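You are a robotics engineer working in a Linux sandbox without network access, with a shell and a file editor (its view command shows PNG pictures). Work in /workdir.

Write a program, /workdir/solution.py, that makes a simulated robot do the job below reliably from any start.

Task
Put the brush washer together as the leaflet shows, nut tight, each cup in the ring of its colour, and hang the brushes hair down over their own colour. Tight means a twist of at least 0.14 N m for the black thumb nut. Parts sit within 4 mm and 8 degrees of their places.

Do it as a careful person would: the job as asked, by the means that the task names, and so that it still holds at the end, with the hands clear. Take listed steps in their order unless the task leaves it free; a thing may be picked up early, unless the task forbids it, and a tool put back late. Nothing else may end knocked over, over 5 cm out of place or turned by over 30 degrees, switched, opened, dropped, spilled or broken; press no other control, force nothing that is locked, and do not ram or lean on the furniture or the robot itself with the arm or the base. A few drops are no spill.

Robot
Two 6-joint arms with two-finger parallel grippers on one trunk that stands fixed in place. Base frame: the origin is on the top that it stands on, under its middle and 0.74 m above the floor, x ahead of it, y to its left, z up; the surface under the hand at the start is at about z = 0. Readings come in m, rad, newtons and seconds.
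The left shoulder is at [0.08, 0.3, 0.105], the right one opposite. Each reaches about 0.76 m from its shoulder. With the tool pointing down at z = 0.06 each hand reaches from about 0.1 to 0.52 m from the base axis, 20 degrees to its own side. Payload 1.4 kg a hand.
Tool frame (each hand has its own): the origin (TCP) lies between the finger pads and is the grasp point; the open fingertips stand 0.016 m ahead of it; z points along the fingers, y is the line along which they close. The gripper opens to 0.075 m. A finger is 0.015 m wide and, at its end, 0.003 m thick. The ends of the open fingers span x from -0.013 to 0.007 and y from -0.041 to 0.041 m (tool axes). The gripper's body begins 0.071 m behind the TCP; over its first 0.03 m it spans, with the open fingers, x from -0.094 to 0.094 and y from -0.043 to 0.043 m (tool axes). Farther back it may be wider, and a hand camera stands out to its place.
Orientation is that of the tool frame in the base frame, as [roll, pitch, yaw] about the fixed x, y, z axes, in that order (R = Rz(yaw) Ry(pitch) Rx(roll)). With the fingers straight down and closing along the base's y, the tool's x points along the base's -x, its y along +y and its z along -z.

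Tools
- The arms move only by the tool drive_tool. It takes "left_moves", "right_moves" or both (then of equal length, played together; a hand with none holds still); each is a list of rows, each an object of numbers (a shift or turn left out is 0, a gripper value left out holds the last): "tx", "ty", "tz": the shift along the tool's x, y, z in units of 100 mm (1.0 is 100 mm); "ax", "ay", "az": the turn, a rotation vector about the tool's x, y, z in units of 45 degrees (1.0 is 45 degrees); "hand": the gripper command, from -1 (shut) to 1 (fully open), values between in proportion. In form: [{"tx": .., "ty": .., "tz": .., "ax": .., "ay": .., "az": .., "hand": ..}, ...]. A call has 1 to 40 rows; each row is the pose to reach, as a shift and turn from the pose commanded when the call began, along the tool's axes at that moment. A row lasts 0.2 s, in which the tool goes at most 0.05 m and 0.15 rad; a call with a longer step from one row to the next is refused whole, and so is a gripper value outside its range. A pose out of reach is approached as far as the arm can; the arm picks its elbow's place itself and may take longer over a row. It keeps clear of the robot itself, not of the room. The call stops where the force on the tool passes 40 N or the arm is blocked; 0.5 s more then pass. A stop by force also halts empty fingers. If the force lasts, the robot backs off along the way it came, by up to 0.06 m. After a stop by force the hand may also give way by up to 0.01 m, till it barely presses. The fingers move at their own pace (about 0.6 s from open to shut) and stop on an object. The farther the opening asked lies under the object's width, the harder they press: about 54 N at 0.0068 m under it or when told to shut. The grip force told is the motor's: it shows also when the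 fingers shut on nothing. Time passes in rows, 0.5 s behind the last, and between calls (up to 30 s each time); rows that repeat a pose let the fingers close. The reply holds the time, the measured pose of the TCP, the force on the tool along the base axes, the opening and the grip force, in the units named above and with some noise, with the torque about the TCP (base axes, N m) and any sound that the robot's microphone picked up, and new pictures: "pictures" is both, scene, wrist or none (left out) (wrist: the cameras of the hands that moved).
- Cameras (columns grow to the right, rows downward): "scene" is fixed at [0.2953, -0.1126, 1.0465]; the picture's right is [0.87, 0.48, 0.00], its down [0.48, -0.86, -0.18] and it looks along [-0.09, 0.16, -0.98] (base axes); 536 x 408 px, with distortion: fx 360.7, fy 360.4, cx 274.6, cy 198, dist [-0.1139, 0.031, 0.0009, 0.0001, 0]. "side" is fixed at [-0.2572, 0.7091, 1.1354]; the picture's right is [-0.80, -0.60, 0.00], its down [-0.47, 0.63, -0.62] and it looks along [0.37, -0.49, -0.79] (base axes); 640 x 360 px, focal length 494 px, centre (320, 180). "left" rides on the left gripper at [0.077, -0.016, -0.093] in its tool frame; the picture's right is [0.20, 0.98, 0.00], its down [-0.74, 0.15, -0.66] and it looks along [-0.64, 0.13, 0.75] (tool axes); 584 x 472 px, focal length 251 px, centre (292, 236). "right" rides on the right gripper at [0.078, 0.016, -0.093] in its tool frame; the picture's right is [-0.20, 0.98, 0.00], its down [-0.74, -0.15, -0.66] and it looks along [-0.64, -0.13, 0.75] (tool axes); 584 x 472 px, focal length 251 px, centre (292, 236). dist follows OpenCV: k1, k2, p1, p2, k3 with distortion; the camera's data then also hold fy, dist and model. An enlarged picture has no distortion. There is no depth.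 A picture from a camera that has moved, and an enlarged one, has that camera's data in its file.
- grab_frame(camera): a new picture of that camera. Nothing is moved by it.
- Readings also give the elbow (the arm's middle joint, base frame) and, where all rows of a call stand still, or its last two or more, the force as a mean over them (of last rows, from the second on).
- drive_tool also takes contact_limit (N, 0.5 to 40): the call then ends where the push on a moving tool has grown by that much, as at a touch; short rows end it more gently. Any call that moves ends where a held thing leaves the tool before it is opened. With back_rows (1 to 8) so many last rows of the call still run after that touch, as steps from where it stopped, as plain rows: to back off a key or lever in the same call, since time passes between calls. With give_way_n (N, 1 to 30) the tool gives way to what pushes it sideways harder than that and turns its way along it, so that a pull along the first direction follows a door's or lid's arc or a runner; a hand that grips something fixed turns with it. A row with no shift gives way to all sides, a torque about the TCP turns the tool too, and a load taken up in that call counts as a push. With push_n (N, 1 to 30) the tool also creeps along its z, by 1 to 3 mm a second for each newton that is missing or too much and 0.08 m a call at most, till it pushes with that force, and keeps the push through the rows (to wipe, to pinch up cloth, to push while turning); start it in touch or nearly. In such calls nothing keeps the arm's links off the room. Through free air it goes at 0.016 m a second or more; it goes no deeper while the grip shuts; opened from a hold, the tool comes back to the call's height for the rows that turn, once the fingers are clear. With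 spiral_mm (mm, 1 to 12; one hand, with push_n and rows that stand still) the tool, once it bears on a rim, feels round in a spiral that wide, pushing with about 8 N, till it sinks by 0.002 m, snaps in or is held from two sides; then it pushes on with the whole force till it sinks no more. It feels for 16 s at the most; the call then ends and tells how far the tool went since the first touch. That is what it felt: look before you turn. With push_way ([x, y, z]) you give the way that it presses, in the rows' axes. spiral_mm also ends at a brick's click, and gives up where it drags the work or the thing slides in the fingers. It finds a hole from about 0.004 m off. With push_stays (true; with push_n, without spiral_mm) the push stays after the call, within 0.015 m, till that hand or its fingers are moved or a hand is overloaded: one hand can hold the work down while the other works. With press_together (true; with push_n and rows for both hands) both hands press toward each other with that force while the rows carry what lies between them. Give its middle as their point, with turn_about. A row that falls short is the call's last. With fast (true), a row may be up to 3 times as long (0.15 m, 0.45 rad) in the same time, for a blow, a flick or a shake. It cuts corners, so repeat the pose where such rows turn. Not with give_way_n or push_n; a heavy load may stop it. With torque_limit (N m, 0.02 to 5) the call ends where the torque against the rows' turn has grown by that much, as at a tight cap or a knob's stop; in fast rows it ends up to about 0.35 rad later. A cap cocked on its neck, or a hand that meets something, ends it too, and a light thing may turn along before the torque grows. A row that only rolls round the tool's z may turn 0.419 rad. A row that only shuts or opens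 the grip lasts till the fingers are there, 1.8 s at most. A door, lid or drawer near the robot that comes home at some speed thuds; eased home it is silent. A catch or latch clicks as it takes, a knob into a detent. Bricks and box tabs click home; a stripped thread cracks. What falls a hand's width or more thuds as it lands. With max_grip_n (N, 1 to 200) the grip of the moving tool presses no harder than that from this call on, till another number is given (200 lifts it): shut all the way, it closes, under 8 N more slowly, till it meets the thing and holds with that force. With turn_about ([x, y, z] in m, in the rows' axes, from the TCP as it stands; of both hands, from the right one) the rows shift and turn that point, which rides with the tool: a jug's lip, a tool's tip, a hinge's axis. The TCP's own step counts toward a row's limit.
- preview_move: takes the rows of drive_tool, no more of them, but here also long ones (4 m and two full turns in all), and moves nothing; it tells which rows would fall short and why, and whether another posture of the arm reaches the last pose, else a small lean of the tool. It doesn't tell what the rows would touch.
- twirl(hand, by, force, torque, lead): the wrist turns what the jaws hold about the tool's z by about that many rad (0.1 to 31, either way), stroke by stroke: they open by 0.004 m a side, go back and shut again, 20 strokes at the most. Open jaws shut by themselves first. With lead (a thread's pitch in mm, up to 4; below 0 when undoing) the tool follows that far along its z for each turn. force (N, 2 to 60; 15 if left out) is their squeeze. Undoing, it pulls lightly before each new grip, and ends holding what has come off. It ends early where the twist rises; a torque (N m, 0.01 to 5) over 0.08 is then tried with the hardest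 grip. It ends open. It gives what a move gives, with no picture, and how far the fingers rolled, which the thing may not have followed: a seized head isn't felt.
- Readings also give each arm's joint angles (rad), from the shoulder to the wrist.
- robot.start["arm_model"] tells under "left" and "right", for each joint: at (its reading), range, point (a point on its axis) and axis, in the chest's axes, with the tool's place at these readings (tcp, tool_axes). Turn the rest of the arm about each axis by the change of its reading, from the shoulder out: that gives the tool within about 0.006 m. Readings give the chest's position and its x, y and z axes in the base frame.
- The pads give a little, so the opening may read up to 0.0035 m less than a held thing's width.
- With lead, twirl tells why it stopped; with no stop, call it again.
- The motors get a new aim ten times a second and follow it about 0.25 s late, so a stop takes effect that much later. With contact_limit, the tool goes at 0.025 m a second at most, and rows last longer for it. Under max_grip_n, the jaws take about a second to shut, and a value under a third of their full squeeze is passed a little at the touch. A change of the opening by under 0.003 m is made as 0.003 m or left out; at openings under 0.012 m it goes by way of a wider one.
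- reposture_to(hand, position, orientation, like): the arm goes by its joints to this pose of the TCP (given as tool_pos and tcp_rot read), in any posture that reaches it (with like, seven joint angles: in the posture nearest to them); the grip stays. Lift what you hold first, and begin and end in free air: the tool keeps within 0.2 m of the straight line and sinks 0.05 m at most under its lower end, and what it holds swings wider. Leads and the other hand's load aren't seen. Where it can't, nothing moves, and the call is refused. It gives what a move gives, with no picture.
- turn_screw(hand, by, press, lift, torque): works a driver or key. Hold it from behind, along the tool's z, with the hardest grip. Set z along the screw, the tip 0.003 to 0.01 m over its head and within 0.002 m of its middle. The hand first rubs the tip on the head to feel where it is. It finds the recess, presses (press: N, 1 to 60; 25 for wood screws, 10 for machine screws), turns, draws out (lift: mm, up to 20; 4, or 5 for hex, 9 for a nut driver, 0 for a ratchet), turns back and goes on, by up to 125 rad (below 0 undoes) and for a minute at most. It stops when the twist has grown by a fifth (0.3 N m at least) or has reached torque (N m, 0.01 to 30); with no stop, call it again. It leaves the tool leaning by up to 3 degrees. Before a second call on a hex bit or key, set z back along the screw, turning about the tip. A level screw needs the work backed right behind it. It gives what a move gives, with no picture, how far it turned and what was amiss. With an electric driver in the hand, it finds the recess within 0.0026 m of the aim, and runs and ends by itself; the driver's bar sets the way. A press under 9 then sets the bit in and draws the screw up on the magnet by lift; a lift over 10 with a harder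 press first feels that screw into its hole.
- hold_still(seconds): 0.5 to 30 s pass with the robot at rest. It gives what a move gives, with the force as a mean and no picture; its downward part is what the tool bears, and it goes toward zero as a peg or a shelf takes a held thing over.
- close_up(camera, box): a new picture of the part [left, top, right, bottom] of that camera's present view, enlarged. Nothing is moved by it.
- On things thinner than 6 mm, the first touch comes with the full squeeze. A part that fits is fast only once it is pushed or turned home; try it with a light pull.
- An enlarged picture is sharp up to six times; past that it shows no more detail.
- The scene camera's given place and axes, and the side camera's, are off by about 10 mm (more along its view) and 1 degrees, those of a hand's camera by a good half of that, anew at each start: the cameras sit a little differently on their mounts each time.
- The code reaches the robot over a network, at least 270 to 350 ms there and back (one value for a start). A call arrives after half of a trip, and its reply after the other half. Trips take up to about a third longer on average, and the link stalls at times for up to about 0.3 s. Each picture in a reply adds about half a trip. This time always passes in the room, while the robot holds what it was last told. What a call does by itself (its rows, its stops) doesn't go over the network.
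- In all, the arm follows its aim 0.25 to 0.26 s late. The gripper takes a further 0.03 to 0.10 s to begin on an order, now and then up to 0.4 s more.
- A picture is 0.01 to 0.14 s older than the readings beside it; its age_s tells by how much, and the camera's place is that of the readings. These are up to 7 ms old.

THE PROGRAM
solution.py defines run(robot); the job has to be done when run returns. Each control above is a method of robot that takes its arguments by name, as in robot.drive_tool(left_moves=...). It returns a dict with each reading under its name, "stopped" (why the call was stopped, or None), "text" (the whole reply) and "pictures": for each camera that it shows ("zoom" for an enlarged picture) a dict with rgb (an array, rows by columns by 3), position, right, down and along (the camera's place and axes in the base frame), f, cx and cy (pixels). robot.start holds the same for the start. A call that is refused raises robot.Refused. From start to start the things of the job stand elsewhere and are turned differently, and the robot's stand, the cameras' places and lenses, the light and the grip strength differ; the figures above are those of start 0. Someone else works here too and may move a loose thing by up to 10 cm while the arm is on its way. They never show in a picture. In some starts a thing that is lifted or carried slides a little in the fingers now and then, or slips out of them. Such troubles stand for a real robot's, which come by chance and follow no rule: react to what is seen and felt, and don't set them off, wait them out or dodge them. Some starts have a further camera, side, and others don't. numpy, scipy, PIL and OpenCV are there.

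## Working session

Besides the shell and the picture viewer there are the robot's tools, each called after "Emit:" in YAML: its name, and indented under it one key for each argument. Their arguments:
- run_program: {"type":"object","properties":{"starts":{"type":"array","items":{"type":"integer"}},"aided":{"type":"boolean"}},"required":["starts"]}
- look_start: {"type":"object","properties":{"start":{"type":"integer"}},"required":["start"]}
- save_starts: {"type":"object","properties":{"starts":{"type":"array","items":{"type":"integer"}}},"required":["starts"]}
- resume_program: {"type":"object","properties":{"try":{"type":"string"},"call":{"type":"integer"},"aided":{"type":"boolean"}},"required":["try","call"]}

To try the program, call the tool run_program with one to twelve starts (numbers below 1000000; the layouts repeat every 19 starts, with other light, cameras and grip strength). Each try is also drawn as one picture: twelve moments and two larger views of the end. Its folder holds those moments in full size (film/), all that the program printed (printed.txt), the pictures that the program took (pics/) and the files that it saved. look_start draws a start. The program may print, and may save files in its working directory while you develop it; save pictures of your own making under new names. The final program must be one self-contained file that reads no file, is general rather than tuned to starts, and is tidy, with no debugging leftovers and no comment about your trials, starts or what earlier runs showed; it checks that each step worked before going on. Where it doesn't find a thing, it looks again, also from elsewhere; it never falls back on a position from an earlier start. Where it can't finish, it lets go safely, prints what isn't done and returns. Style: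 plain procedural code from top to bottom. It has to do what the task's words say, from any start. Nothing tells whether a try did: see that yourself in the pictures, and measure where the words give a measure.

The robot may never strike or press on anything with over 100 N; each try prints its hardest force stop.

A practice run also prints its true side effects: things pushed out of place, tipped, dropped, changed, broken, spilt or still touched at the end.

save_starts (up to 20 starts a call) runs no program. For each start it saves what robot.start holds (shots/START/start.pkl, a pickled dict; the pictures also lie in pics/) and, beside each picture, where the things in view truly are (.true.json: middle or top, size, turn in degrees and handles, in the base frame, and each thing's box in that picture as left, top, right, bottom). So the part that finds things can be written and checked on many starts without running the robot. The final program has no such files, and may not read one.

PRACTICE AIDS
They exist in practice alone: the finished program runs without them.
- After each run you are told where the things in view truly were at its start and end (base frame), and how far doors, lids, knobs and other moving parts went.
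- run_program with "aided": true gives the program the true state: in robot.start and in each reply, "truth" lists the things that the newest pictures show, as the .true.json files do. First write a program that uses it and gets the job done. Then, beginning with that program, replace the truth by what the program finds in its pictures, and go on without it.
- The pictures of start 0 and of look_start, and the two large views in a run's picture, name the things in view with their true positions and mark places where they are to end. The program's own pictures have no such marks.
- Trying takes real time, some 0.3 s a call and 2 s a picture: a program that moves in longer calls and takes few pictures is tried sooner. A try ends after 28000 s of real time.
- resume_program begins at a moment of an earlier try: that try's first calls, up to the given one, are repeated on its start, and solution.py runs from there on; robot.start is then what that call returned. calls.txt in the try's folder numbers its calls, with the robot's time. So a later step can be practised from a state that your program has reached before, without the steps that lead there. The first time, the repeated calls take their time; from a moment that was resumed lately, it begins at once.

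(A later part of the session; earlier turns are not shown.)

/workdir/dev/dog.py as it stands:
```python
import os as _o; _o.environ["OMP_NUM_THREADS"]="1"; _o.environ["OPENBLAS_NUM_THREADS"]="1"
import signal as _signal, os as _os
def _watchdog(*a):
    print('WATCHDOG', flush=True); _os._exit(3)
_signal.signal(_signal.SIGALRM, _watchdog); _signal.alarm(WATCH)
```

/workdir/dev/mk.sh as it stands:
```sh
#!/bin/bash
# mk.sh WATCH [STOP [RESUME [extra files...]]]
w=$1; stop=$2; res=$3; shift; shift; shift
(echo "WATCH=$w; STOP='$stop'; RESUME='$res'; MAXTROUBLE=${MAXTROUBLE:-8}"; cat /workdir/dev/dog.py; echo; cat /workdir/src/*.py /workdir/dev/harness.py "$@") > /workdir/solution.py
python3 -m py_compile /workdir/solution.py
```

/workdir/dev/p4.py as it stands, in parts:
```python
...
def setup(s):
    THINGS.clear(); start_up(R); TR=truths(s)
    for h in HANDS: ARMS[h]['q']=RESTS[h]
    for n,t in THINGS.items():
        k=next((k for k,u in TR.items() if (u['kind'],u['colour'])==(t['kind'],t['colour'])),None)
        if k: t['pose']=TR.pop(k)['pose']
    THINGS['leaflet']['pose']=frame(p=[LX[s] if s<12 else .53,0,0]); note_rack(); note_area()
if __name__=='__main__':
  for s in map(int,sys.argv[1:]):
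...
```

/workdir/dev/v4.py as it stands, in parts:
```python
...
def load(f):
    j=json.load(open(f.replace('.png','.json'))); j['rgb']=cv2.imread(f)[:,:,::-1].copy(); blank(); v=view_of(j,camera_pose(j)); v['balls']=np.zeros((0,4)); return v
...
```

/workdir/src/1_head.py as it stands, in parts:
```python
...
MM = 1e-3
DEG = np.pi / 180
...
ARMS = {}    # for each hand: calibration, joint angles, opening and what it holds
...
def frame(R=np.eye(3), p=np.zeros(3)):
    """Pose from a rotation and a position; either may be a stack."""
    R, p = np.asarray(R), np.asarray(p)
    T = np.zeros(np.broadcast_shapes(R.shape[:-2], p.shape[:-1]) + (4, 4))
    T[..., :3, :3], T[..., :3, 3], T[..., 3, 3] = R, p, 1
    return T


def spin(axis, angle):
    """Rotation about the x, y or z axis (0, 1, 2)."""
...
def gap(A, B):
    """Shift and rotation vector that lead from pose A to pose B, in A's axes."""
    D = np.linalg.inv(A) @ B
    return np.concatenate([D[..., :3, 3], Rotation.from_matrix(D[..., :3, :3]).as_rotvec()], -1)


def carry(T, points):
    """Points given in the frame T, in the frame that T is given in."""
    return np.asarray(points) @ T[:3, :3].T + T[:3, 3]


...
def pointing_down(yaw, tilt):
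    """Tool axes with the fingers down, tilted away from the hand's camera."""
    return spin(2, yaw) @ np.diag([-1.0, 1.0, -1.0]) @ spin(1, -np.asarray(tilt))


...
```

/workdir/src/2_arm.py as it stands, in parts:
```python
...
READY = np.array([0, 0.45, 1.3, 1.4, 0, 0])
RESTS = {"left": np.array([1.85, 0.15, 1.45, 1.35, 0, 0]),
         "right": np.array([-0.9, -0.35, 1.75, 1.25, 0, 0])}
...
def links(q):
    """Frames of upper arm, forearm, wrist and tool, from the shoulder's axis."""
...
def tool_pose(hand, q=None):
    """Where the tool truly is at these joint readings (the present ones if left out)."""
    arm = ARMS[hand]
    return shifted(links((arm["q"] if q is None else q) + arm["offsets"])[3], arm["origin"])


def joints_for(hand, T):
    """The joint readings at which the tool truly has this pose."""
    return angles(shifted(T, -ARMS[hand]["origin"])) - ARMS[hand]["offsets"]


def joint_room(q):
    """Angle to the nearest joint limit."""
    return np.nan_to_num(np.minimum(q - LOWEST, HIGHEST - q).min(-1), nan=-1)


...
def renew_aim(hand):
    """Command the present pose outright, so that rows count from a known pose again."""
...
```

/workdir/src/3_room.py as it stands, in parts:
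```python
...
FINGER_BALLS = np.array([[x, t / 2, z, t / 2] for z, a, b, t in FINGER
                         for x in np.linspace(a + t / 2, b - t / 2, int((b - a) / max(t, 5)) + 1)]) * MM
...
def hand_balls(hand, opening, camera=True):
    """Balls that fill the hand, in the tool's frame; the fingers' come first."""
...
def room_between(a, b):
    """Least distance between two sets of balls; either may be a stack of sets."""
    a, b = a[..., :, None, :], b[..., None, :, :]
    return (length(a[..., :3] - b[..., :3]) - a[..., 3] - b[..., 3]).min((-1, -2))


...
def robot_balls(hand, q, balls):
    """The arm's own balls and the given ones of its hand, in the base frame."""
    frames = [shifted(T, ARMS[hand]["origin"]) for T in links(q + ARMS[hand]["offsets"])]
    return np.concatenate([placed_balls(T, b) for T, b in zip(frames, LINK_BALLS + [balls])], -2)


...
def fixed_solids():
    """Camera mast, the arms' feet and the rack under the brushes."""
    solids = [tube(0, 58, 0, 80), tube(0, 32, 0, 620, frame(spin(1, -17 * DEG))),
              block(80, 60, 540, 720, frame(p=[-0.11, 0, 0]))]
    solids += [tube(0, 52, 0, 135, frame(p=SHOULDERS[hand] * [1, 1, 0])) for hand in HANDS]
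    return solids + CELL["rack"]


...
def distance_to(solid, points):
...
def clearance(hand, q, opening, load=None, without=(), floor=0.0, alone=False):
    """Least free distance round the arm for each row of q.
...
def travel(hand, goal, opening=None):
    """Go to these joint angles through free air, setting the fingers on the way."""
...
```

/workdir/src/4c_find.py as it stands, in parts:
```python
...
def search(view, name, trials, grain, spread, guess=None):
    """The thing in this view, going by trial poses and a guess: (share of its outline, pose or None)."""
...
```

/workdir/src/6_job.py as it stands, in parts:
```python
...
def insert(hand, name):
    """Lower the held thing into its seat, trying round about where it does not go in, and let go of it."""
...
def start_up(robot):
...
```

```bash
cd /workdir/runs; grep -v "route\|MARK hold\|watched" 024_start0/log.txt | cut -c1-150 | sed 's/ cpu[0-9]*//; s/first /1/; s/second /2/; s/ brush//'
```

```text
[0 0s] resume /workdir/runs/023_start0/ck0371.pkl 12.68
[371 0s] MARK fit in the 1blue
[373 836s] seen 1blue 0.86 moved [-1.2  3.7 -0.7] [ 0.2 -0.6  0. ] err[-0.6  0.4 -1.4] tilt90
[380 847s] gripped 1blue left 9.70 [ 2.   0.9 -0.5 -0.1  0.3  0.2] tilt/lean [-29.8   0. ]
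[382 849s] held 1blue 1 0.63 [ 0.6 -0.2 -0.7 -0.4  0.7  0. ] rel[ 3.   1.3 -1. ] tilt91 mytilt 89.85
[384 859s] watcher 130 0.73
[386 865s] watcher 130 0.76
[388 870s] held 1blue 2 0.89 [-0.8 -0.9  2.3 -0.4 -1.  -0. ] rel[1.4 0.1 1.1] tilt1 mytilt 1.19
[388 870s] checked hanger 2 0.89 [-0.  -0.6 -0.  -5.2] rel[0.9 0.6 0.2] tilt0
[388 870s] over 1blue [  4.4   7.  -18.3   1.2  -0.2  -5. ]
[390 873s] watcher 135 0.78
[392 881s] held 1blue 2 0.89 [-0.8 -0.2  0.3  0.2 -0.2  0. ] rel[ 1.1 -0.   0.8] tilt0 mytilt 0.46
[392 881s] checked hanger 2 0.90 [-0.4 -0.6  0.3 -0. ] rel[ 0.5 -0.   0.5] tilt0
[392 881s] over 1blue [-1.   0.5  1.2  0.4  0.2  0.2]
[394 885s] twist 5.48
[398 892s] lowered 1blue [ 0.4  0.1 -0.5] [1.1 0.7 2.3]
[401 895s] seen base 0.79 moved [ 0.6 -0.8 -2.1] [-0.  -0.2 -0.2] err[-2.6 -1.3 -2.3] tilt0
[402 895s] checked 1blue 2 0.79 [-1.2 -1.5  0.9  0.6] rel[ 0.4 -0.3  2.7] tilt1
[402 895s] MARK fit in the 2blue
[405 907s] seen 2blue 0.93 moved [-1.3  4.  -0.9] [ 0.3 -0.4  0. ] err[-2.2  0.1 -1.3] tilt90
[408 913s] gripped 2blue left 10.10 [ 1.3 -0.7  1.8 -0.3  0.5 -0.1] tilt/lean [-14.7  -0. ]
[410 916s] held 2blue 1 0.91 [ 0.6 -0.1  1.3 -0.2  0.1  0. ] rel[0.9 0.2 1.9] tilt90 mytilt 89.99
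[411 923s] watcher 127 0.63
[413 929s] watcher 135 0.72
[415 934s] held 2blue 2 0.85 [ 0.  -1.4 -0.4  0.3 -0.4  0. ] rel[1.3 0.6 1.9] tilt2 mytilt 1.14
[415 934s] checked hanger 2 0.87 [ 0.3  0.2  0.3 -2.6] rel[0.6 0.2 0.8] tilt1
[415 934s] over 2blue [ -0.1   3.  -13.6   1.1   0.1  -2.4]
[419 939s] watcher 131 0.70
[421 947s] held 2blue 2 0.54 [-2.4  0.2 -1.3 -0.   0.   0. ] rel[ 1.3 -0.   1.9] tilt0 mytilt 0.42
[421 947s] checked hanger 2 0.82 [-1.1  0.3 -0.4  0.5] rel[-0.5  0.4  0.4] tilt1
[421 947s] over 2blue [ 1.2 -2.5  0.9 -0.2  0.3  0.6]
[423 950s] watcher 143 0.76
[425 958s] held 2blue 2 0.57 [-0.7  0.1 -0.6  0.2 -0.1  0. ] rel[ 1.6 -0.1  0.6] tilt0 mytilt 0.49
[425 958s] checked hanger 2 0.86 [-0.  -0.1 -0.1 -0. ] rel[-0.5  0.3  0.3] tilt1
[425 958s] over 2blue [ 0.  -0.1  2.1  0.   0.5  0.2]
[427 963s] twist 2.02
[431 969s] lowered 2blue [ 1.6  0.8 -1. ] [1.1 0.1 0.8]
[434 972s] seen base 0.72 moved [ 0.7 -2.5  0.8] [-0.  -0.1  0.4] err[-2.6 -0.7 -1.5] tilt0
[435 972s] checked 2blue 2 0.65 [-0.4  1.9  1.2  1.6] rel[0.8 3.  2.5] tilt1
[435 972s] MARK fit in the 1red
[439 988s] seen 1red 0.94 moved [-1.2  2.1 -0.3] [ 0.2 -0.2  0. ] err[-1.2 -1.5 -1.1] tilt90
[442 995s] gripped 1red left 10.10 [ 0.8 -0.9 -0.1  0.4  0.2 -0.6] tilt/lean [-14.8   0. ]
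[444 997s] held 1red 1 0.95 [-0.7 -0.1  0.8  0.3  0.  -0. ] rel[ 1.2 -0.6  0.4] tilt90 mytilt 89.74
[445 1006s] watcher 123 0.70
[447 1012s] watcher 122 0.51
[449 1016s] held 1red 2 0.89 [ 2.9 -1.1  1.5  0.4  0.4 -0. ] rel[0.8 3.1 2. ] tilt2 mytilt 1.37
[449 1016s] checked hanger 2 0.92 [0.9 0.7 0.9 2.8] rel[0.2 1.2 1.2] tilt1
[449 1016s] over 1red [  3.3   2.1 -15.4   0.6   1.2   2.7]
[451 1019s] watcher 135 0.68
[453 1024s] held 1red 2 0.84 [-0.1 -0.1 -0.3 -0.  -0.1  0. ] rel[0.5 2.4 1.8] tilt1 mytilt 0.24
[453 1024s] checked hanger 2 0.88 [ 0.  -0.2 -0.1 -0.2] rel[0.3 1.  1.1] tilt1
[453 1024s] over 1red [-1.5 -0.3  0.7  0.1  0.2 -0.2]
[455 1029s] twist -2.62
[459 1035s] lowered 1red [ 0.6  0.4 -0. ] [-1.3  1.   2.3]
[462 1038s] seen base 0.82 moved [ 0.7  1.9 -1.2] [ 0.1 -0.1  0.3] err[-2.7 -1.6 -2.7] tilt0
[463 1038s] checked 1red 2 0.87 [-2.2  0.3  0.9  2.2] rel[-0.1  3.   2.9] tilt2
[463 1038s] MARK fit in the 2red
[466 1053s] seen 2red 0.97 moved [ 0.   1.1 -0.6] [ 0.1 -0.1  0. ] err[-1.  -2.3 -1.4] tilt90
[469 1060s] gripped 2red left 10.10 [ 1.5  0.1  1.3  0.1  0.4 -0.4] tilt/lean [-14.9  -0. ]
[471 1062s] held 2red 1 0.93 [-0.3 -0.1  0.6  0.3  0.2 -0. ] rel[ 0.9 -0.8  1.6] tilt90 mytilt 89.96
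[473 1076s] watcher 86 0.56
[475 1081s] watcher 95 0.47
[477 1085s] held 2red 2 0.90 [ 2.7 -0.3  2.3 -0.2  0.7  0. ] rel[-0.2  1.   3.6] tilt2 mytilt 1.51
[477 1085s] checked hanger 2 0.72 [1.4 0.5 0.4 1.8] rel[0.5 0.4 1.4] tilt2
[477 1085s] over 2red [  3.1   2.9 -13.5   0.4  -1.5   2. ]
[479 1088s] watcher 84 0.52
[481 1093s] held 2red 2 0.85 [-0.6 -0.2 -1.1  0.3 -0.1  0. ] rel[-0.2  0.9  1.8] tilt0 mytilt 0.31
[481 1093s] checked hanger 2 0.83 [ 0.1 -0.6 -0.2  0.3] rel[ 0.6 -0.1  1.2] tilt2
[481 1093s] over 2red [ 1.2 -1.2  2.9  0.2  0.2  0. ]
[483 1097s] twist -2.09
[487 1103s] lowered 2red [ 0.2  0.5 -0.7] [-0.2  0.4  1.9]
[490 1107s] seen base 0.70 moved [-3.7 -0.5 -0.7] [ 0.1  0.1 -0.9] err[-4.4 -2.6 -3.4] tilt0
[491 1107s] checked 2red 2 0.69 [0.6 0.4 0.6 1.9] rel[-0.  -0.3  2.9] tilt3
[491 1107s] MARK fit in the 1yellow
[494 1122s] seen 1yellow 0.93 moved [-0.8  2.1  0.5] [-0.  -0.4 -0. ] err[-2.2 -0.8 -0.5] tilt90
[496 1125s]   stop left None F [-0.2 -0.6  0.9] lag [  -9.4   32.5  147.8 -166.     5.2  -11.6] []
[497 1127s] TROUBLE 1yellow the fingers met something on their way down to the first yellow brush
[497 1127s] MARK fit in the 1yellow
[500 1147s]   stop right None F [ 0.2 -0.2  1.1] lag [  8.5  51.9 -97.6  52.1  -8.   -2.2] []
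[500 1147s] TROUBLE 1yellow the right arm was stopped on its way: the arm fell short
[500 1147s] MARK fit in the 1yellow
[503 1162s]   stop left None F [0.8 1.5 0. ] lag [-121.6  -78.7  124.7  -51.3 -106.4   50.5] []
[503 1162s] TROUBLE 1yellow the left arm was stopped on its way: the arm fell short
[503 1162s] MARK fit in the 1yellow
[508 1182s] seen 1yellow 0.78 moved [-4.  -4.7  5. ] [ 0.3  0.5 -0. ] err[-6.3 -4.6  5. ] tilt90
[517 1196s] TROUBLE 1yellow the fingers met something on their way down to the first yellow brush
[517 1196s] MARK fit in the 1yellow
[522 1218s] seen 1yellow 0.85 moved [ 2.8  2.6 -4.7] [ 0.  -0.2  0. ] err[-3.5 -2.3  0.4] tilt90
[525 1224s] gripped 1yellow left 9.90 [ 0.8  0.   1.8 -0.5  0.3 -0. ] tilt/lean [-5.  0.]
[527 1226s] held 1yellow 1 0.87 [-1.4 -0.2  0.5  0.5 -0.4  0. ] rel[1.1 1.3 3.3] tilt90 mytilt 90.24
[527 1226s] relay 1yellow 0.12 [406.7 -46.    9.5] [-1.  -0.3 -0. ]
[531 1258s] laid 1yellow [ 1.4  0.4 -1.   0.1  0.2  0.3]
[534 1262s] seen 1yellow 0.99 moved [ 0.2 -0.8  6.1] [-3.2  0.2 -0. ] err[-4.  -4.2  1.8] tilt94
[534 1262s] MARK fit in the 1yellow
[536 1266s] seen 1yellow 0.94 moved [ 2.2  1.3 -0.1] [-0.5 -0.1 -0. ] err[-1.7 -2.9  0.9] tilt94
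[539 1273s] gripped 1yellow left 10.00 [ 0.8  0.1 -1.1  0.1  0.1  0. ] tilt/lean [-45.5  -0. ]
[541 1275s] held 1yellow 1 0.73 [ 1.4 -0.1  2.4 -0.   0.  -0. ] rel[1.9 0.5 6.6] tilt94 mytilt 93.72
[543 1287s] watcher 39 0.56
[545 1293s] watcher 29 0.61
[547 1300s] held 1yellow 2 0.76 [ 3.9  0.1 -0.2  0.   0.6 -0. ] rel[-1.2  1.1  3.2] tilt1 mytilt 0.50
[547 1300s] checked hanger 2 0.77 [ 0.8  0.5  0.9 -2.8] rel[ 0.6 -0.8  2.1] tilt3
[547 1300s] over 1yellow [ -1.8   2.3 -12.2   0.5  -0.1  -2.3]
[549 1303s] watcher 51 0.71
[551 1308s] held 1yellow 2 0.81 [ 0.7  1.7  0.5 -0.2 -0.   0. ] rel[-1.4 -0.1  4.5] tilt1 mytilt 0.33
[551 1308s] checked hanger 2 0.72 [ 0.2 -0.2 -0.5 -0.1] rel[ 0.8 -1.   1.6] tilt3
[551 1308s] over 1yellow [-0.4  0.3  0.2 -0.  -0.3 -0.4]
[553 1313s] twist 2.89
[557 1319s] lowered 1yellow [-0.1 -2.3 -0. ] [-0.3 -1.4  2. ]
[560 1323s] seen base 0.80 moved [-3.1 -3.1  3.1] [-0.1  0.2  0.2] err[-2.9 -3.5 -0.3] tilt0
[561 1323s] checked 1yellow 2 0.91 [ 0.3 -0.  -2.5  0.5] rel[0.1 0.5 0.8] tilt0
[561 1323s] MARK fit in the 2yellow
[565 1342s] seen 2yellow 0.94 moved [-1.   2.4 -1.3] [ 0.1 -0.5  0. ] err[-1.4 -0.5 -2.2] tilt90
[568 1348s] gripped 2yellow left 10.10 [ 1.9  0.1  0.8  0.4  0.3 -0.1] tilt/lean [-14.9   0. ]
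[570 1351s] held 2yellow 1 0.91 [ 0.5 -0.   1.1  0.  -0.   0. ] rel[ 2.4  1.9 -1.1] tilt90 mytilt 90.09
[572 1368s] watcher 48 0.62
[574 1376s] watcher 47 0.60
[576 1380s] held 2yellow 2 0.78 [ 2.1  1.4  2.4 -0.4  0.5  0. ] rel[-0.2  0.7  2.6] tilt2 mytilt 1.77
[576 1380s] checked hanger 2 0.76 [-2.5  0.1 -1.1  0.6] rel[0.6 1.3 0.5] tilt0
[576 1380s] over 2yellow [ -0.3   1.9 -14.7   1.7  -0.4   0.6]
[578 1383s] watcher 55 0.50
[580 1388s] held 2yellow 2 0.83 [-0.4  0.  -0.1  0.2 -0.  -0. ] rel[-0.6  0.4  2.6] tilt1 mytilt 0.64
[580 1388s] checked hanger 2 0.86 [-0.1  0.3 -0.1  0.3] rel[0.4 1.5 0.4] tilt0
[580 1388s] over 2yellow [-1.2  1.9  0.3  0.5  0.4  0.2]
[584 1392s] watcher 56 0.59
[586 1397s] held 2yellow 2 0.92 [ 1.   0.9 -0.1  0.2  0.1 -0. ] rel[-0.6  0.2  2.2] tilt0 mytilt 0.40
[586 1397s] checked hanger 2 0.84 [-0.1 -0.5 -0.2  0.3] rel[0.2 0.9 0.2] tilt0
[586 1397s] over 2yellow [-0.   1.3 -2.1 -0.1  0.4  0.4]
[588 1402s] twist -1.18
[592 1408s] lowered 2yellow [ 0.6 -1.6  0.3] [-1.3  0.   1.9]
[594 1411s]   stop left None F [ 1.1 -0.4  0.2] lag [ -63.1   52.6  -63.2  171.7  -50.5 -169. ] []
[595 1411s] seen base 0.69 moved [-2.8 -1.1 -2.8] [0.  0.3 0.1] err[-3.1 -2.  -3.1] tilt0
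[596 1411s] checked 2yellow 2 0.79 [ 0.5 -2.3  1.7  0.6] rel[-0.3 -0.1  2.6] tilt0
[600 1434s] finished
```

View /workdir/runs/024_start0/film.png

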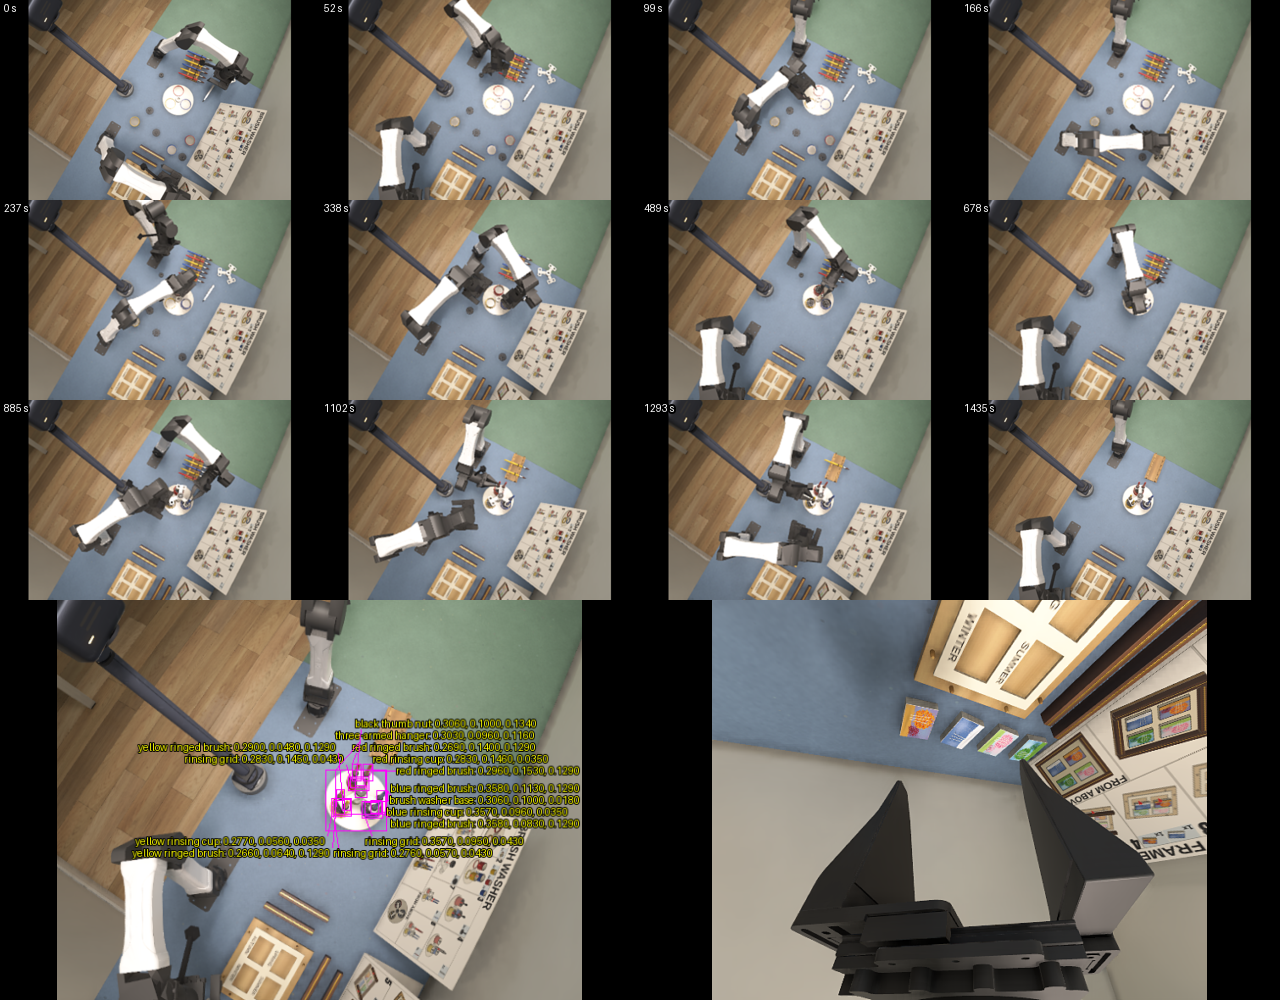

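```bash
cd /workdir/runs; for n in 496 500 503 594; do awk -v n=$n '$1==n && /drive_tool/{p=1; print; next} p && /^[0-9]+ [a-z_]+ \{/{exit} p' 024_start0/replies.txt | grep -v "_width\|_finger_force\|_moment\|_ft_force\|chest\|clock\|tcp_rot\|elbow:" | cut -c1-330; done; grep -h "^[a-z]* *[a-zA-Z ]*row" 02[2-4]*/replies.txt | sed 's/[0-9.]\+/N/g' | sort | uniq -c | sort -rn | head; nproc; ps aux --sort=-%cpu | head -5 | cut -c1-200
```

```text
496 drive_tool {'left_moves': 8} 
left_tool_pos: [0.2528, 0.2772, 0.0778]
left_joint angles: [0.211, -0.796, 0.0, 2.587, 0.709, 1.749, 0.265]
left hand out of reach, approached as far as the arm can: row 3 (row 3: the arm would meet the robot's body; short by 0.01 m and 0.017 rad)
right_tool_pos: [0.2046, -0.485, 0.2191]
right_joint angles: [-0.902, -0.353, 0.0, 1.759, 1.246, 1.578, 0.002]
left joints allow a turn about the tool's z of: [0.0, -1.92]
500 drive_tool {'right_moves': 40} 
left_tool_pos: [-0.0255, 0.5947, 0.1743]
left_joint angles: [-1.852, 0.14, 0.0, 1.463, 1.344, 1.573, 0.002]
right_tool_pos: [0.2391, 0.1922, 0.494]
right_joint angles: [1.44, 0.443, 0.0, 0.574, 0.766, 2.047, -1.89]
right joints allow a turn about the tool's z of: [0.175, 0.0]
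503 drive_tool {'left_moves': 18} 
left_tool_pos: [0.2446, 0.3747, 0.0986]
left_joint angles: [-0.918, -0.436, 0.0, 2.388, 0.93, 0.827, -0.351]
left hand out of reach, approached as far as the arm can: row 16 (row 16: the arm would meet the robot's body; short by 0.022 m and 0.105 rad)
right_tool_pos: [0.2059, -0.4832, 0.22]
right_joint angles: [-0.902, -0.356, 0.0, 1.759, 1.248, 1.567, 0.0]
left joints allow a turn about the tool's z of: [1.745, -2.793]
594 drive_tool {'left_moves': 5} 
left_tool_pos: [0.2223, 0.0579, 0.1444]
left_joint angles: [1.604, 0.267, 0.0, 2.164, 1.164, 2.838, -1.047]
left hand out of reach, approached as far as the arm can: row 4 (row 4: the arm would meet the robot's body; short by 0.008 m and 0.0 rad)
right_tool_pos: [0.1693, -0.1163, 0.2621]
right_joint angles: [1.035, -0.496, 0.0, 1.705, 1.279, 1.607, 0.129]
left joints allow a turn about the tool's z of: [0.0, -3.316]
      6 stopped in row N (left hand): the torque grew by the amount asked; the commanded pose is now the measured one
      1 stopped in row N (right hand): the held thing left the tool; the commanded pose is now the measured one
      1 stopped in row N (left hand): the held thing left the tool; the commanded pose is now the measured one
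2
USER       PID %CPU %MEM    VSZ   RSS TTY      STAT START   TIME COMMAND
root         1  0.3  0.3  66444 14008 ?        S<Ll 02:34   2:38 /process_api --firecracker-init --addr 0.0.0.0:2024 --max-ws-buffer-size 32768 --block-local-connections --log-vsock-port 5002 --contro
root      6360  0.2  0.0      0     0 ?        I    14:36   0:02 [kdamond.0]
root      6361  0.0  0.0      0     0 ?        I    14:38   0:00 [kworker/1:1-events]
```

```bash
cd /workdir; cat > /tmp/guard.py <<'E'
def run(robot):
    start_up(robot); rng=np.random.default_rng(1); out=[]
    travel('right',RESTS['right']); travel('left',READY+[0,0,-.2,0,0,0]); renew_aim('left'); arm=ARMS['left']; n=0
    for _ in range(20000):
        if n>=330: break
        R=pointing_down(rng.uniform(-np.pi,np.pi),rng.uniform(-50,110)*DEG)@spin(0,rng.uniform(-45,45)*DEG)
        c=np.array([.06,.3,0]) if n%2 else np.array([0,0,0]); a=rng.uniform(-1.3,1.2) if n%2 else rng.uniform(-.3,1.3)
        d=np.array([np.cos(a),np.sin(a),0]); p=c+d*.36+[0,0,rng.uniform(.02,.25)]
        T=frame(R,p-np.outer(np.arange(32)*.008,d)); q=joints_for('left',T); ok=joint_room(q)>.03
        k=np.argmin(ok) if not ok.all() else 32
        if k<14: continue
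        free=clearance('left',q[:k],.03,alone=True)
        if free[0]<.005 or free.min()>.0: continue
        path=np.vstack([np.linspace(arm['aim'],q[0],9)[1:],q[1:k]])
        steps=gap(links(arm['aim'])[3],links(path)[3])/([0.1]*3+[45*DEG]*3)
        try: r=robot.preview_move(left_moves=[dict(zip(("tx","ty","tz","ax","ay","az"),s.tolist())) for s in steps])
        except robot.Refused as e: continue
        out.append((path,r['text'])); n+=1
    pickle.dump(out,open('guard.pkl','wb')); print(len(out)); print(out[0][1][-600:]); print(out[1][1][-600:])
E
dev/mk.sh 500 "" "" /tmp/guard.py; (for i in $(seq 1 12); do sleep 10; top -b -n1 | sed -n 8,11p | cut -c1-100; done > /tmp/top.txt 2>&1 &)
```

```text
(no output)
```

Emit:
run_program:
  starts: [0]
  aided: true

```text
start 0: the program ran to its end; ended at 121 s after 335 calls; force stops 0; side effects: none; picture: runs/025_start0/film.png
truly, at the start (base frame, m): brush washer base middle [0.306, 0.1, 0.018], turned -93.0 degrees; blue rinsing cup middle [0.41, -0.17, 0.023], turned 78.0 degrees; rinsing grid middle [0.192, -0.039, 0.027], turned -84.0 degrees; blue ringed brush middle [0.305, 0.317, 0.022], turned -83.0 degrees; blue ringed brush middle [0.293, 0.409, 0.022], turned -83.0 degrees; red rinsing cup middle [0.474, -0.075, 0.023], turned -148.0 degrees; rinsing grid middle [0.289, -0.131, 0.027], turned 5.0 degrees; red ringed brush middle [0.312, 0.255, 0.022], turned -83.0 degrees; red ringed brush middle [0.297, 0.378, 0.022], turned -83.0 degrees; yellow rinsing cup middle [0.153, -0.136, 0.023], turned 59.0 degrees; rinsing grid middle [0.487, -0.177, 0.027], turned 164.0 degrees; yellow ringed brush middle [0.308, 0.286, 0.022], turned -83.0 degrees; yellow ringed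 brush middle [0.301, 0.348, 0.022], turned -83.0 degrees; hexagonal post middle [0.447, 0.224, 0.008], turned 84.0 degrees; three-armed hanger middle [0.501, 0.397, 0.01], turned -130.0 degrees; black thumb nut middle [0.144, 0.182, 0.008], turned -5.0 degrees
truly, at the end (base frame, m): brush washer base middle [0.306, 0.1, 0.018], turned -93.0 degrees; blue rinsing cup middle [0.41, -0.17, 0.023], turned 78.0 degrees; rinsing grid middle [0.192, -0.039, 0.027], turned -84.0 degrees; blue ringed brush middle [0.305, 0.317, 0.022], turned -83.0 degrees; blue ringed brush middle [0.293, 0.409, 0.022], turned -83.0 degrees; red rinsing cup middle [0.474, -0.075, 0.023], turned -148.0 degrees; rinsing grid middle [0.289, -0.131, 0.027], turned 5.0 degrees; red ringed brush middle [0.312, 0.255, 0.022], turned -83.0 degrees; red ringed brush middle [0.297, 0.378, 0.022], turned -83.0 degrees; yellow rinsing cup middle [0.153, -0.136, 0.023], turned 59.0 degrees; rinsing grid middle [0.487, -0.177, 0.027], turned 164.0 degrees; yellow ringed brush middle [0.308, 0.286, 0.022], turned -83.0 degrees; yellow ringed brush middle [0.301, 0.348, 0.022], turned -83.0 degrees; hexagonal post middle [0.447, 0.224, 0.008], turned 84.0 degrees; three-armed hanger middle [0.501, 0.397, 0.01], turned -130.0 degrees; black thumb nut middle [0.144, 0.182, 0.008], turned -5.0 degrees
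330
left hand would fall short: row 37, 38, 39 (row 37: the arm would meet the robot's body; short by 0.008 m and 0.0 rad; no clear posture reaches the last pose from here; it does with the tool turned by [-0.105, 0.087, -0.227] rad about the base axes)
left hand would fall short: row 38, 39 (row 38: the arm would meet the robot's body; short by 0.01 m and 0.0 rad; no clear posture reaches the last pose from here; it does with the tool turned by [0.052, 0.262, -0.052] rad about the base axes)
```

```bash
cd /workdir/dev; grep -v " 0.0 .* 0.0 " /tmp/top.txt | head -8; cat > g9.py <<'E'
from p4 import *
import re
setup(0)
D=pickle.load(open('/workdir/runs/025_start0/guard.pkl','rb')); rows=[]
from collections import Counter
print(Counter(re.sub(r'[-0-9.]+','N',t.split('(')[1].split(';')[0]) if '(' in t else t[:60] for p,t in D))
Q=[];FREE=[]
for path,t in D:
    m=re.search(r"\(row (\d+): the arm would meet the robot's body",t)
    if m and int(m[1])>9: Q.append(path[int(m[1])-1]); FREE+=list(path[7:int(m[1])-1][::-1][:12:2])
    elif 'short' not in t: FREE+=list(path[7:][::-1][:12:2])
Q=np.array(Q); FREE=np.array(FREE); print(len(Q),len(FREE))
def parts(Q):
    hb=hand_balls('left',.075); B=robot_balls('left',Q,hb); S=fixed_solids()[:4]
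    G=dict(fore=slice(5,9),wrist=slice(9,12),fing=slice(12,12+2*len(FINGER_BALLS)),palm=slice(-20-4,-8),motor=slice(-8,-5),cam=slice(-5,None))
    out={}
    for k,s in zip(('foot','mast','head','sh'),S):
        d=distance_to(s,B[...,:3].reshape(-1,3)).reshape(B.shape[:2])-B[...,3]
        for g,sl in G.items(): out[k+'-'+g]=d[:,sl].min(1)
    for g,sl in list(G.items())[1:]: out['upper-'+g]=room_between(B[:,sl],B[:,:5])
    return out,B
if __name__=='__main__':
  P,B=parts(Q); names=list(P); M=np.array([P[n] for n in names]); PF=parts(FREE)[0]
  for k,n in enumerate(names):
    s=M[k][M.argmin(0)==k]/MM
    if len(s): print(n,len(s),np.percentile(s,[0,25,50,75,90,100]).round(),'free min',(PF[n].min()/MM).round())
E
timeout 200 python3 g9.py
```

```text
    1 root      10 -10   66960  14456  10020 S   0.0   0.4   2:38.91 process_a+
 6576 agent     20   0  274028  57244  26912 D  64.4   1.4   0:00.21 python3.13
    1 root      10 -10   68188  15528  10020 S   5.0   0.4   2:38.95 process_a+
 6573 agent     20   0   19904  16104   8768 S   5.0   0.4   0:00.05 python3.13
  439 root      20   0   21576  15920   5552 S   4.9   0.4   3:22.89 python3.13
 6573 agent     20   0   18552  14744   8768 S   4.9   0.4   0:00.15 python3.13
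    1 root      10 -10   67568  14904  10020 S   0.0   0.4   2:38.99 process_a+
    1 root      10 -10   67568  14904  10020 S   0.0   0.4   2:39.04 process_a+
Counter({"row N: the arm would meet the robot's body": 280, 'every row is in reach': 49, 'row N: joint N at its end ': 1})
275 1890
foot-wrist 2 [-38. -35. -31. -27. -25. -24.] free min -33.0
foot-fing 20 [-25. -14. -12.  -3.   2.   8.] free min -17.0
foot-palm 8 [-30. -19. -17. -14. -12. -12.] free min -23.0
foot-motor 2 [-10.  -8.  -5.  -3.  -1.  -0.] free min -6.0
foot-cam 34 [-27. -13. -10.  -4.  -1.  15.] free min -28.0
mast-wrist 22 [-17. -13.  -9.  -5.  -3.  -2.] free min -8.0
mast-fing 2 [-2.  0.  2.  4.  6.  6.] free min 6.0
mast-motor 8 [-9. -4. -2.  0.  1.  2.] free min -2.0
mast-cam 14 [-7.  7.  9. 13. 14. 19.] free min -11.0
sh-fing 36 [-13.  -1.   5.  10.  19.  40.] free min -6.0
sh-palm 3 [-4. -1.  2.  6.  8. 10.] free min 0.0
sh-motor 6 [-16.  -8.  -7.  -5.  -3.  -1.] free min -10.0
sh-cam 95 [-17.  -1.   6.  16.  21.  36.] free min -16.0
upper-wrist 3 [29. 29. 30. 36. 40. 42.] free min 7.0
upper-cam 20 [-20. -10.  -7.  -1.   5.   9.] free min -17.0
```

```bash
cd /workdir/dev; cat > /tmp/a.py <<'E'
import sys; sys.path.insert(0,'/workdir/dev')
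from g9 import *
P,B=parts(Q); names=list(P); M=np.array([P[n] for n in names]); S=fixed_solids()[:4]
for i in np.argsort(-M.min(0))[:45]:
    n=names[M[:,i].argmin()]; s=S[3] if n[:2] in('sh','up') else S[1] if n[0]=='m' else S[0]
    d=distance_to(s,B[i,9:,:3])-B[i,9:,3]; b=B[i,9+d.argmin()]; T=tool_pose('left',Q[i]); loc=carry(np.linalg.inv(T),b[:3])
    c=b[:3]-s[0][:3,3]
    print(n,round(M[:,i].min()/MM),'ball',(c/MM).round(),'r',round(b[3]/MM),'swung',((c@spin(2,Q[i,0]))/MM).round(),'tool',(loc/MM).round(),'q',Q[i].round(1))
E
timeout 200 python3 /tmp/a.py | cut -c1-170
```

```text
Counter({"row N: the arm would meet the robot's body": 280, 'every row is in reach': 49, 'row N: joint N at its end ': 1})
275 1890
upper-wrist 42 ball [  65. -108.   38.] r 23 swung [124.  21.  38.] tool [ 78. -16. -93.] q [-1.2 -0.7  2.8  0.3  0.9 -0.4]
sh-fing 40 ball [62. 85. 74.] r 14 swung [ 88. -58.  74.] tool [-28.  51. -62.] q [ 1.5 -0.1  2.6  1.  -0.7 -1. ]
sh-cam 36 ball [66. 90. 59.] r 23 swung [105. -37.  59.] tool [ 78. -16. -93.] q [ 1.3 -0.5  2.6  0.8 -1.2  1.1]
sh-fing 33 ball [ 67. -72.  73.] r 14 swung [ 96. -20.  73.] tool [-28.  51. -62.] q [-0.6 -0.5  2.7  0.9 -0.2 -1.3]
upper-wrist 30 ball [ 26. -76. 215.] r 50 swung [ 80.   0. 215.] tool [ -45.   19. -238.] q [-1.2 -0.7  2.9  0.   0.3 -0.1]
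upper-wrist 29 ball [ 20. 104. 196.] r 42 swung [106.  -0. 196.] tool [ -44.   -0. -166.] q [ 1.4 -1.1  2.9  0.2 -0.8  0.5]
sh-cam 25 ball [ 35. -94.  67.] r 23 swung [ 75. -67.  67.] tool [ 78. -16. -93.] q [-0.5 -0.7  2.8  0.4 -0.5 -0.2]
sh-fing 25 ball [ 18. -89. 108.] r 14 swung [ 88.  21. 108.] tool [-28. -51. -62.] q [-1.6 -0.6  2.5  1.1  0.1  1.4]
sh-cam 25 ball [ 76.  64. 112.] r 23 swung [ 98.  21. 112.] tool [ 78. -16. -93.] q [ 0.5 -1.2  2.7  0.6  0.8 -0.2]
sh-cam 25 ball [ 71. -71. 107.] r 23 swung [ 99.  14. 107.] tool [ 78. -16. -93.] q [-0.9 -1.3  2.7  0.5  0.7 -0.2]
sh-cam 23 ball [91. 37. 84.] r 23 swung [98. -7. 84.] tool [ 78. -16. -93.] q [ 0.5 -1.1  2.7  0.5  0.2 -0. ]
sh-cam 23 ball [ 87. -45. 109.] r 23 swung [ 92.  34. 109.] tool [ 78. -16. -93.] q [-0.8 -1.2  2.7  0.5  0.5  0.1]
sh-cam 21 ball [ 68.  69. 107.] r 23 swung [ 96.   9. 107.] tool [ 78. -16. -93.] q [ 0.7 -1.2  2.7  0.6 -0.4  0.5]
sh-cam 21 ball [ 72. -64. 101.] r 23 swung [ 80. -53. 101.] tool [ 78. -16. -93.] q [-0.1 -1.   2.7  0.5 -0.6 -0. ]
sh-cam 21 ball [72. 63. 87.] r 23 swung [94. 19. 87.] tool [ 78. -16. -93.] q [ 0.5 -0.9  2.7  0.5  0.5  0. ]
sh-fing 21 ball [ 46. -73.  88.] r 14 swung [68. 53. 88.] tool [ -2. -51. -62.] q [-1.7 -0.7  2.7  0.9  0.5  0.9]
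sh-cam 21 ball [ 86. -43. 129.] r 23 swung [ 48.  83. 129.] tool [ 78. -16. -93.] q [-1.5 -0.4  2.6  0.9  0.5  0.6]
sh-cam 20 ball [57. 76. 91.] r 23 swung [95. 12. 91.] tool [ 78. -16. -93.] q [ 0.8 -0.7  2.6  0.6 -0.3  0.5]
sh-cam 20 ball [ 80. -51. 106.] r 23 swung [ 94. -11. 106.] tool [ 78. -16. -93.] q [-0.5 -0.8  2.6  0.7  0.3 -0.1]
sh-cam 20 ball [ 45. -83. 113.] r 23 swung [ 94.  11. 113.] tool [ 78. -16. -93.] q [-1.2 -1.2  2.6  0.8  0.9 -0.5]
sh-cam 19 ball [ 75. -57.  95.] r 23 swung [ 84. -42.  95.] tool [ 78. -16. -93.] q [-0.2 -1.4  2.8  0.5 -0.9  0.3]
mast-cam 19 ball [ 30.   7. 153.] r 23 swung [-11.  29. 153.] tool [ 78. -16. -93.] q [-1.7 -0.3  2.2  0.4  1.1 -0.9]
sh-cam 19 ball [ 63. -69.  40.] r 23 swung [82. 45. 40.] tool [ 78. -16. -93.] q [-1.3 -0.7  2.9  0.3  0.5  0.2]
sh-cam 19 ball [80. 49. 95.] r 23 swung [90. 26. 95.] tool [ 78. -16. -93.] q [ 0.3 -1.   2.6  0.8  1.  -0.5]
sh-cam 18 ball [72. 59. 46.] r 23 swung [ 87. -31.  46.] tool [ 78. -16. -93.] q [ 1.  -1.1  2.9  0.6 -1.1  0.8]
sh-cam 18 ball [51. 78. 60.] r 23 swung [90. 21. 60.] tool [ 78. -16. -93.] q [ 0.8 -0.4  2.7  0.5  0.5 -0. ]
sh-cam 17 ball [70. 60. 96.] r 23 swung [84. 38. 96.] tool [ 78. -16. -93.] q [ 0.3 -1.1  2.7  0.6  0.1  0.4]
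sh-cam 17 ball [ 36. -85. 105.] r 23 swung [ 86. -33. 105.] tool [ 78. -16. -93.] q [-0.8 -1.1  2.7  0.5 -0.7  0.3]
sh-cam 17 ball [ 92.   3. 121.] r 23 swung [ 91. -17. 121.] tool [ 78. -16. -93.] q [ 0.2 -0.8  2.5  0.8 -0.8  0.6]
sh-cam 17 ball [72. 57. 96.] r 23 swung [ 83. -40.  96.] tool [ 78. -16. -93.] q [ 1.1 -0.4  2.5  0.7 -0.5  0.1]
sh-fing 17 ball [49. 66. 70.] r 14 swung [82.  9. 70.] tool [ -2.  51. -62.] q [ 0.8 -1.   2.8  0.9  0.2 -1.1]
sh-cam 16 ball [ 77. -49. 130.] r 23 swung [ 91.  -5. 130.] tool [ 78. -16. -93.] q [-0.5 -1.2  2.6  0.6  0.   0.1]
sh-cam 16 ball [ 91.   0. 100.] r 23 swung [ 90. -15. 100.] tool [ 78. -16. -93.] q [ 0.2 -0.9  2.6  0.8 -0.9  0.7]
sh-cam 16 ball [ 90. -12. 107.] r 23 swung [ 89.  17. 107.] tool [ 78. -16. -93.] q [-0.3 -1.1  2.6  0.6  0.5 -0. ]
sh-cam 15 ball [21. 88. 71.] r 23 swung [82. 38. 71.] tool [ 78. -16. -93.] q [ 0.9 -1.2  2.8  0.5  0.2  0.3]
foot-cam 15 ball [ 37.   3. 118.] r 23 swung [ -9.  36. 118.] tool [ 78. -16. -93.] q [-1.7 -0.   2.   0.8  1.2 -1.1]
sh-cam 15 ball [ 48. -76. 115.] r 23 swung [ 79. -42. 115.] tool [ 78. -16. -93.] q [-0.5 -0.8  2.6  0.6 -0.4 -0. ]
sh-cam 14 ball [ 84.  27. 141.] r 23 swung [ 87.  15. 141.] tool [ 78. -16. -93.] q [ 0.1 -1.4  2.6  0.6  0.5 -0.1]
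mast-cam 14 ball [ 19.   2. 174.] r 23 swung [  1.  19. 174.] tool [ 78. -16. -93.] q [-1.4 -0.4  2.3  0.5  0.5 -1.3]
sh-cam 14 ball [ 13. -88. 114.] r 23 swung [ 84.  28. 114.] tool [ 78. -16. -93.] q [-1.8 -1.   2.6  0.8  1.  -0.4]
sh-cam 14 ball [ 40. -79.  85.] r 23 swung [ 87. -19.  85.] tool [ 78. -16. -93.] q [-0.9 -1.3  2.8  0.7  0.5 -0.4]
mast-cam 13 ball [ 14.   5. 185.] r 23 swung [ -6.  14. 185.] tool [ 78. -16. -93.] q [-1.6  0.1  1.6  1.4  0.8 -1.4]
sh-cam 13 ball [ 50. -72. 131.] r 23 swung [ 83.  29. 131.] tool [ 78. -16. -93.] q [-1.3 -1.4  2.6  0.8  1.  -0.5]
sh-fing 13 ball [ 65. -12.  78.] r 2 swung [ 62. -23.  78.] tool [-8. 39. 11.] q [ 0.2 -0.3  2.3  1.5  0.  -1.5]
mast-cam 13 ball [ 32.  -7. 124.] r 23 swung [  3.  33. 124.] tool [ 78. -16. -93.] q [-1.7  0.   1.9  1.2  1.1 -1.7]
```

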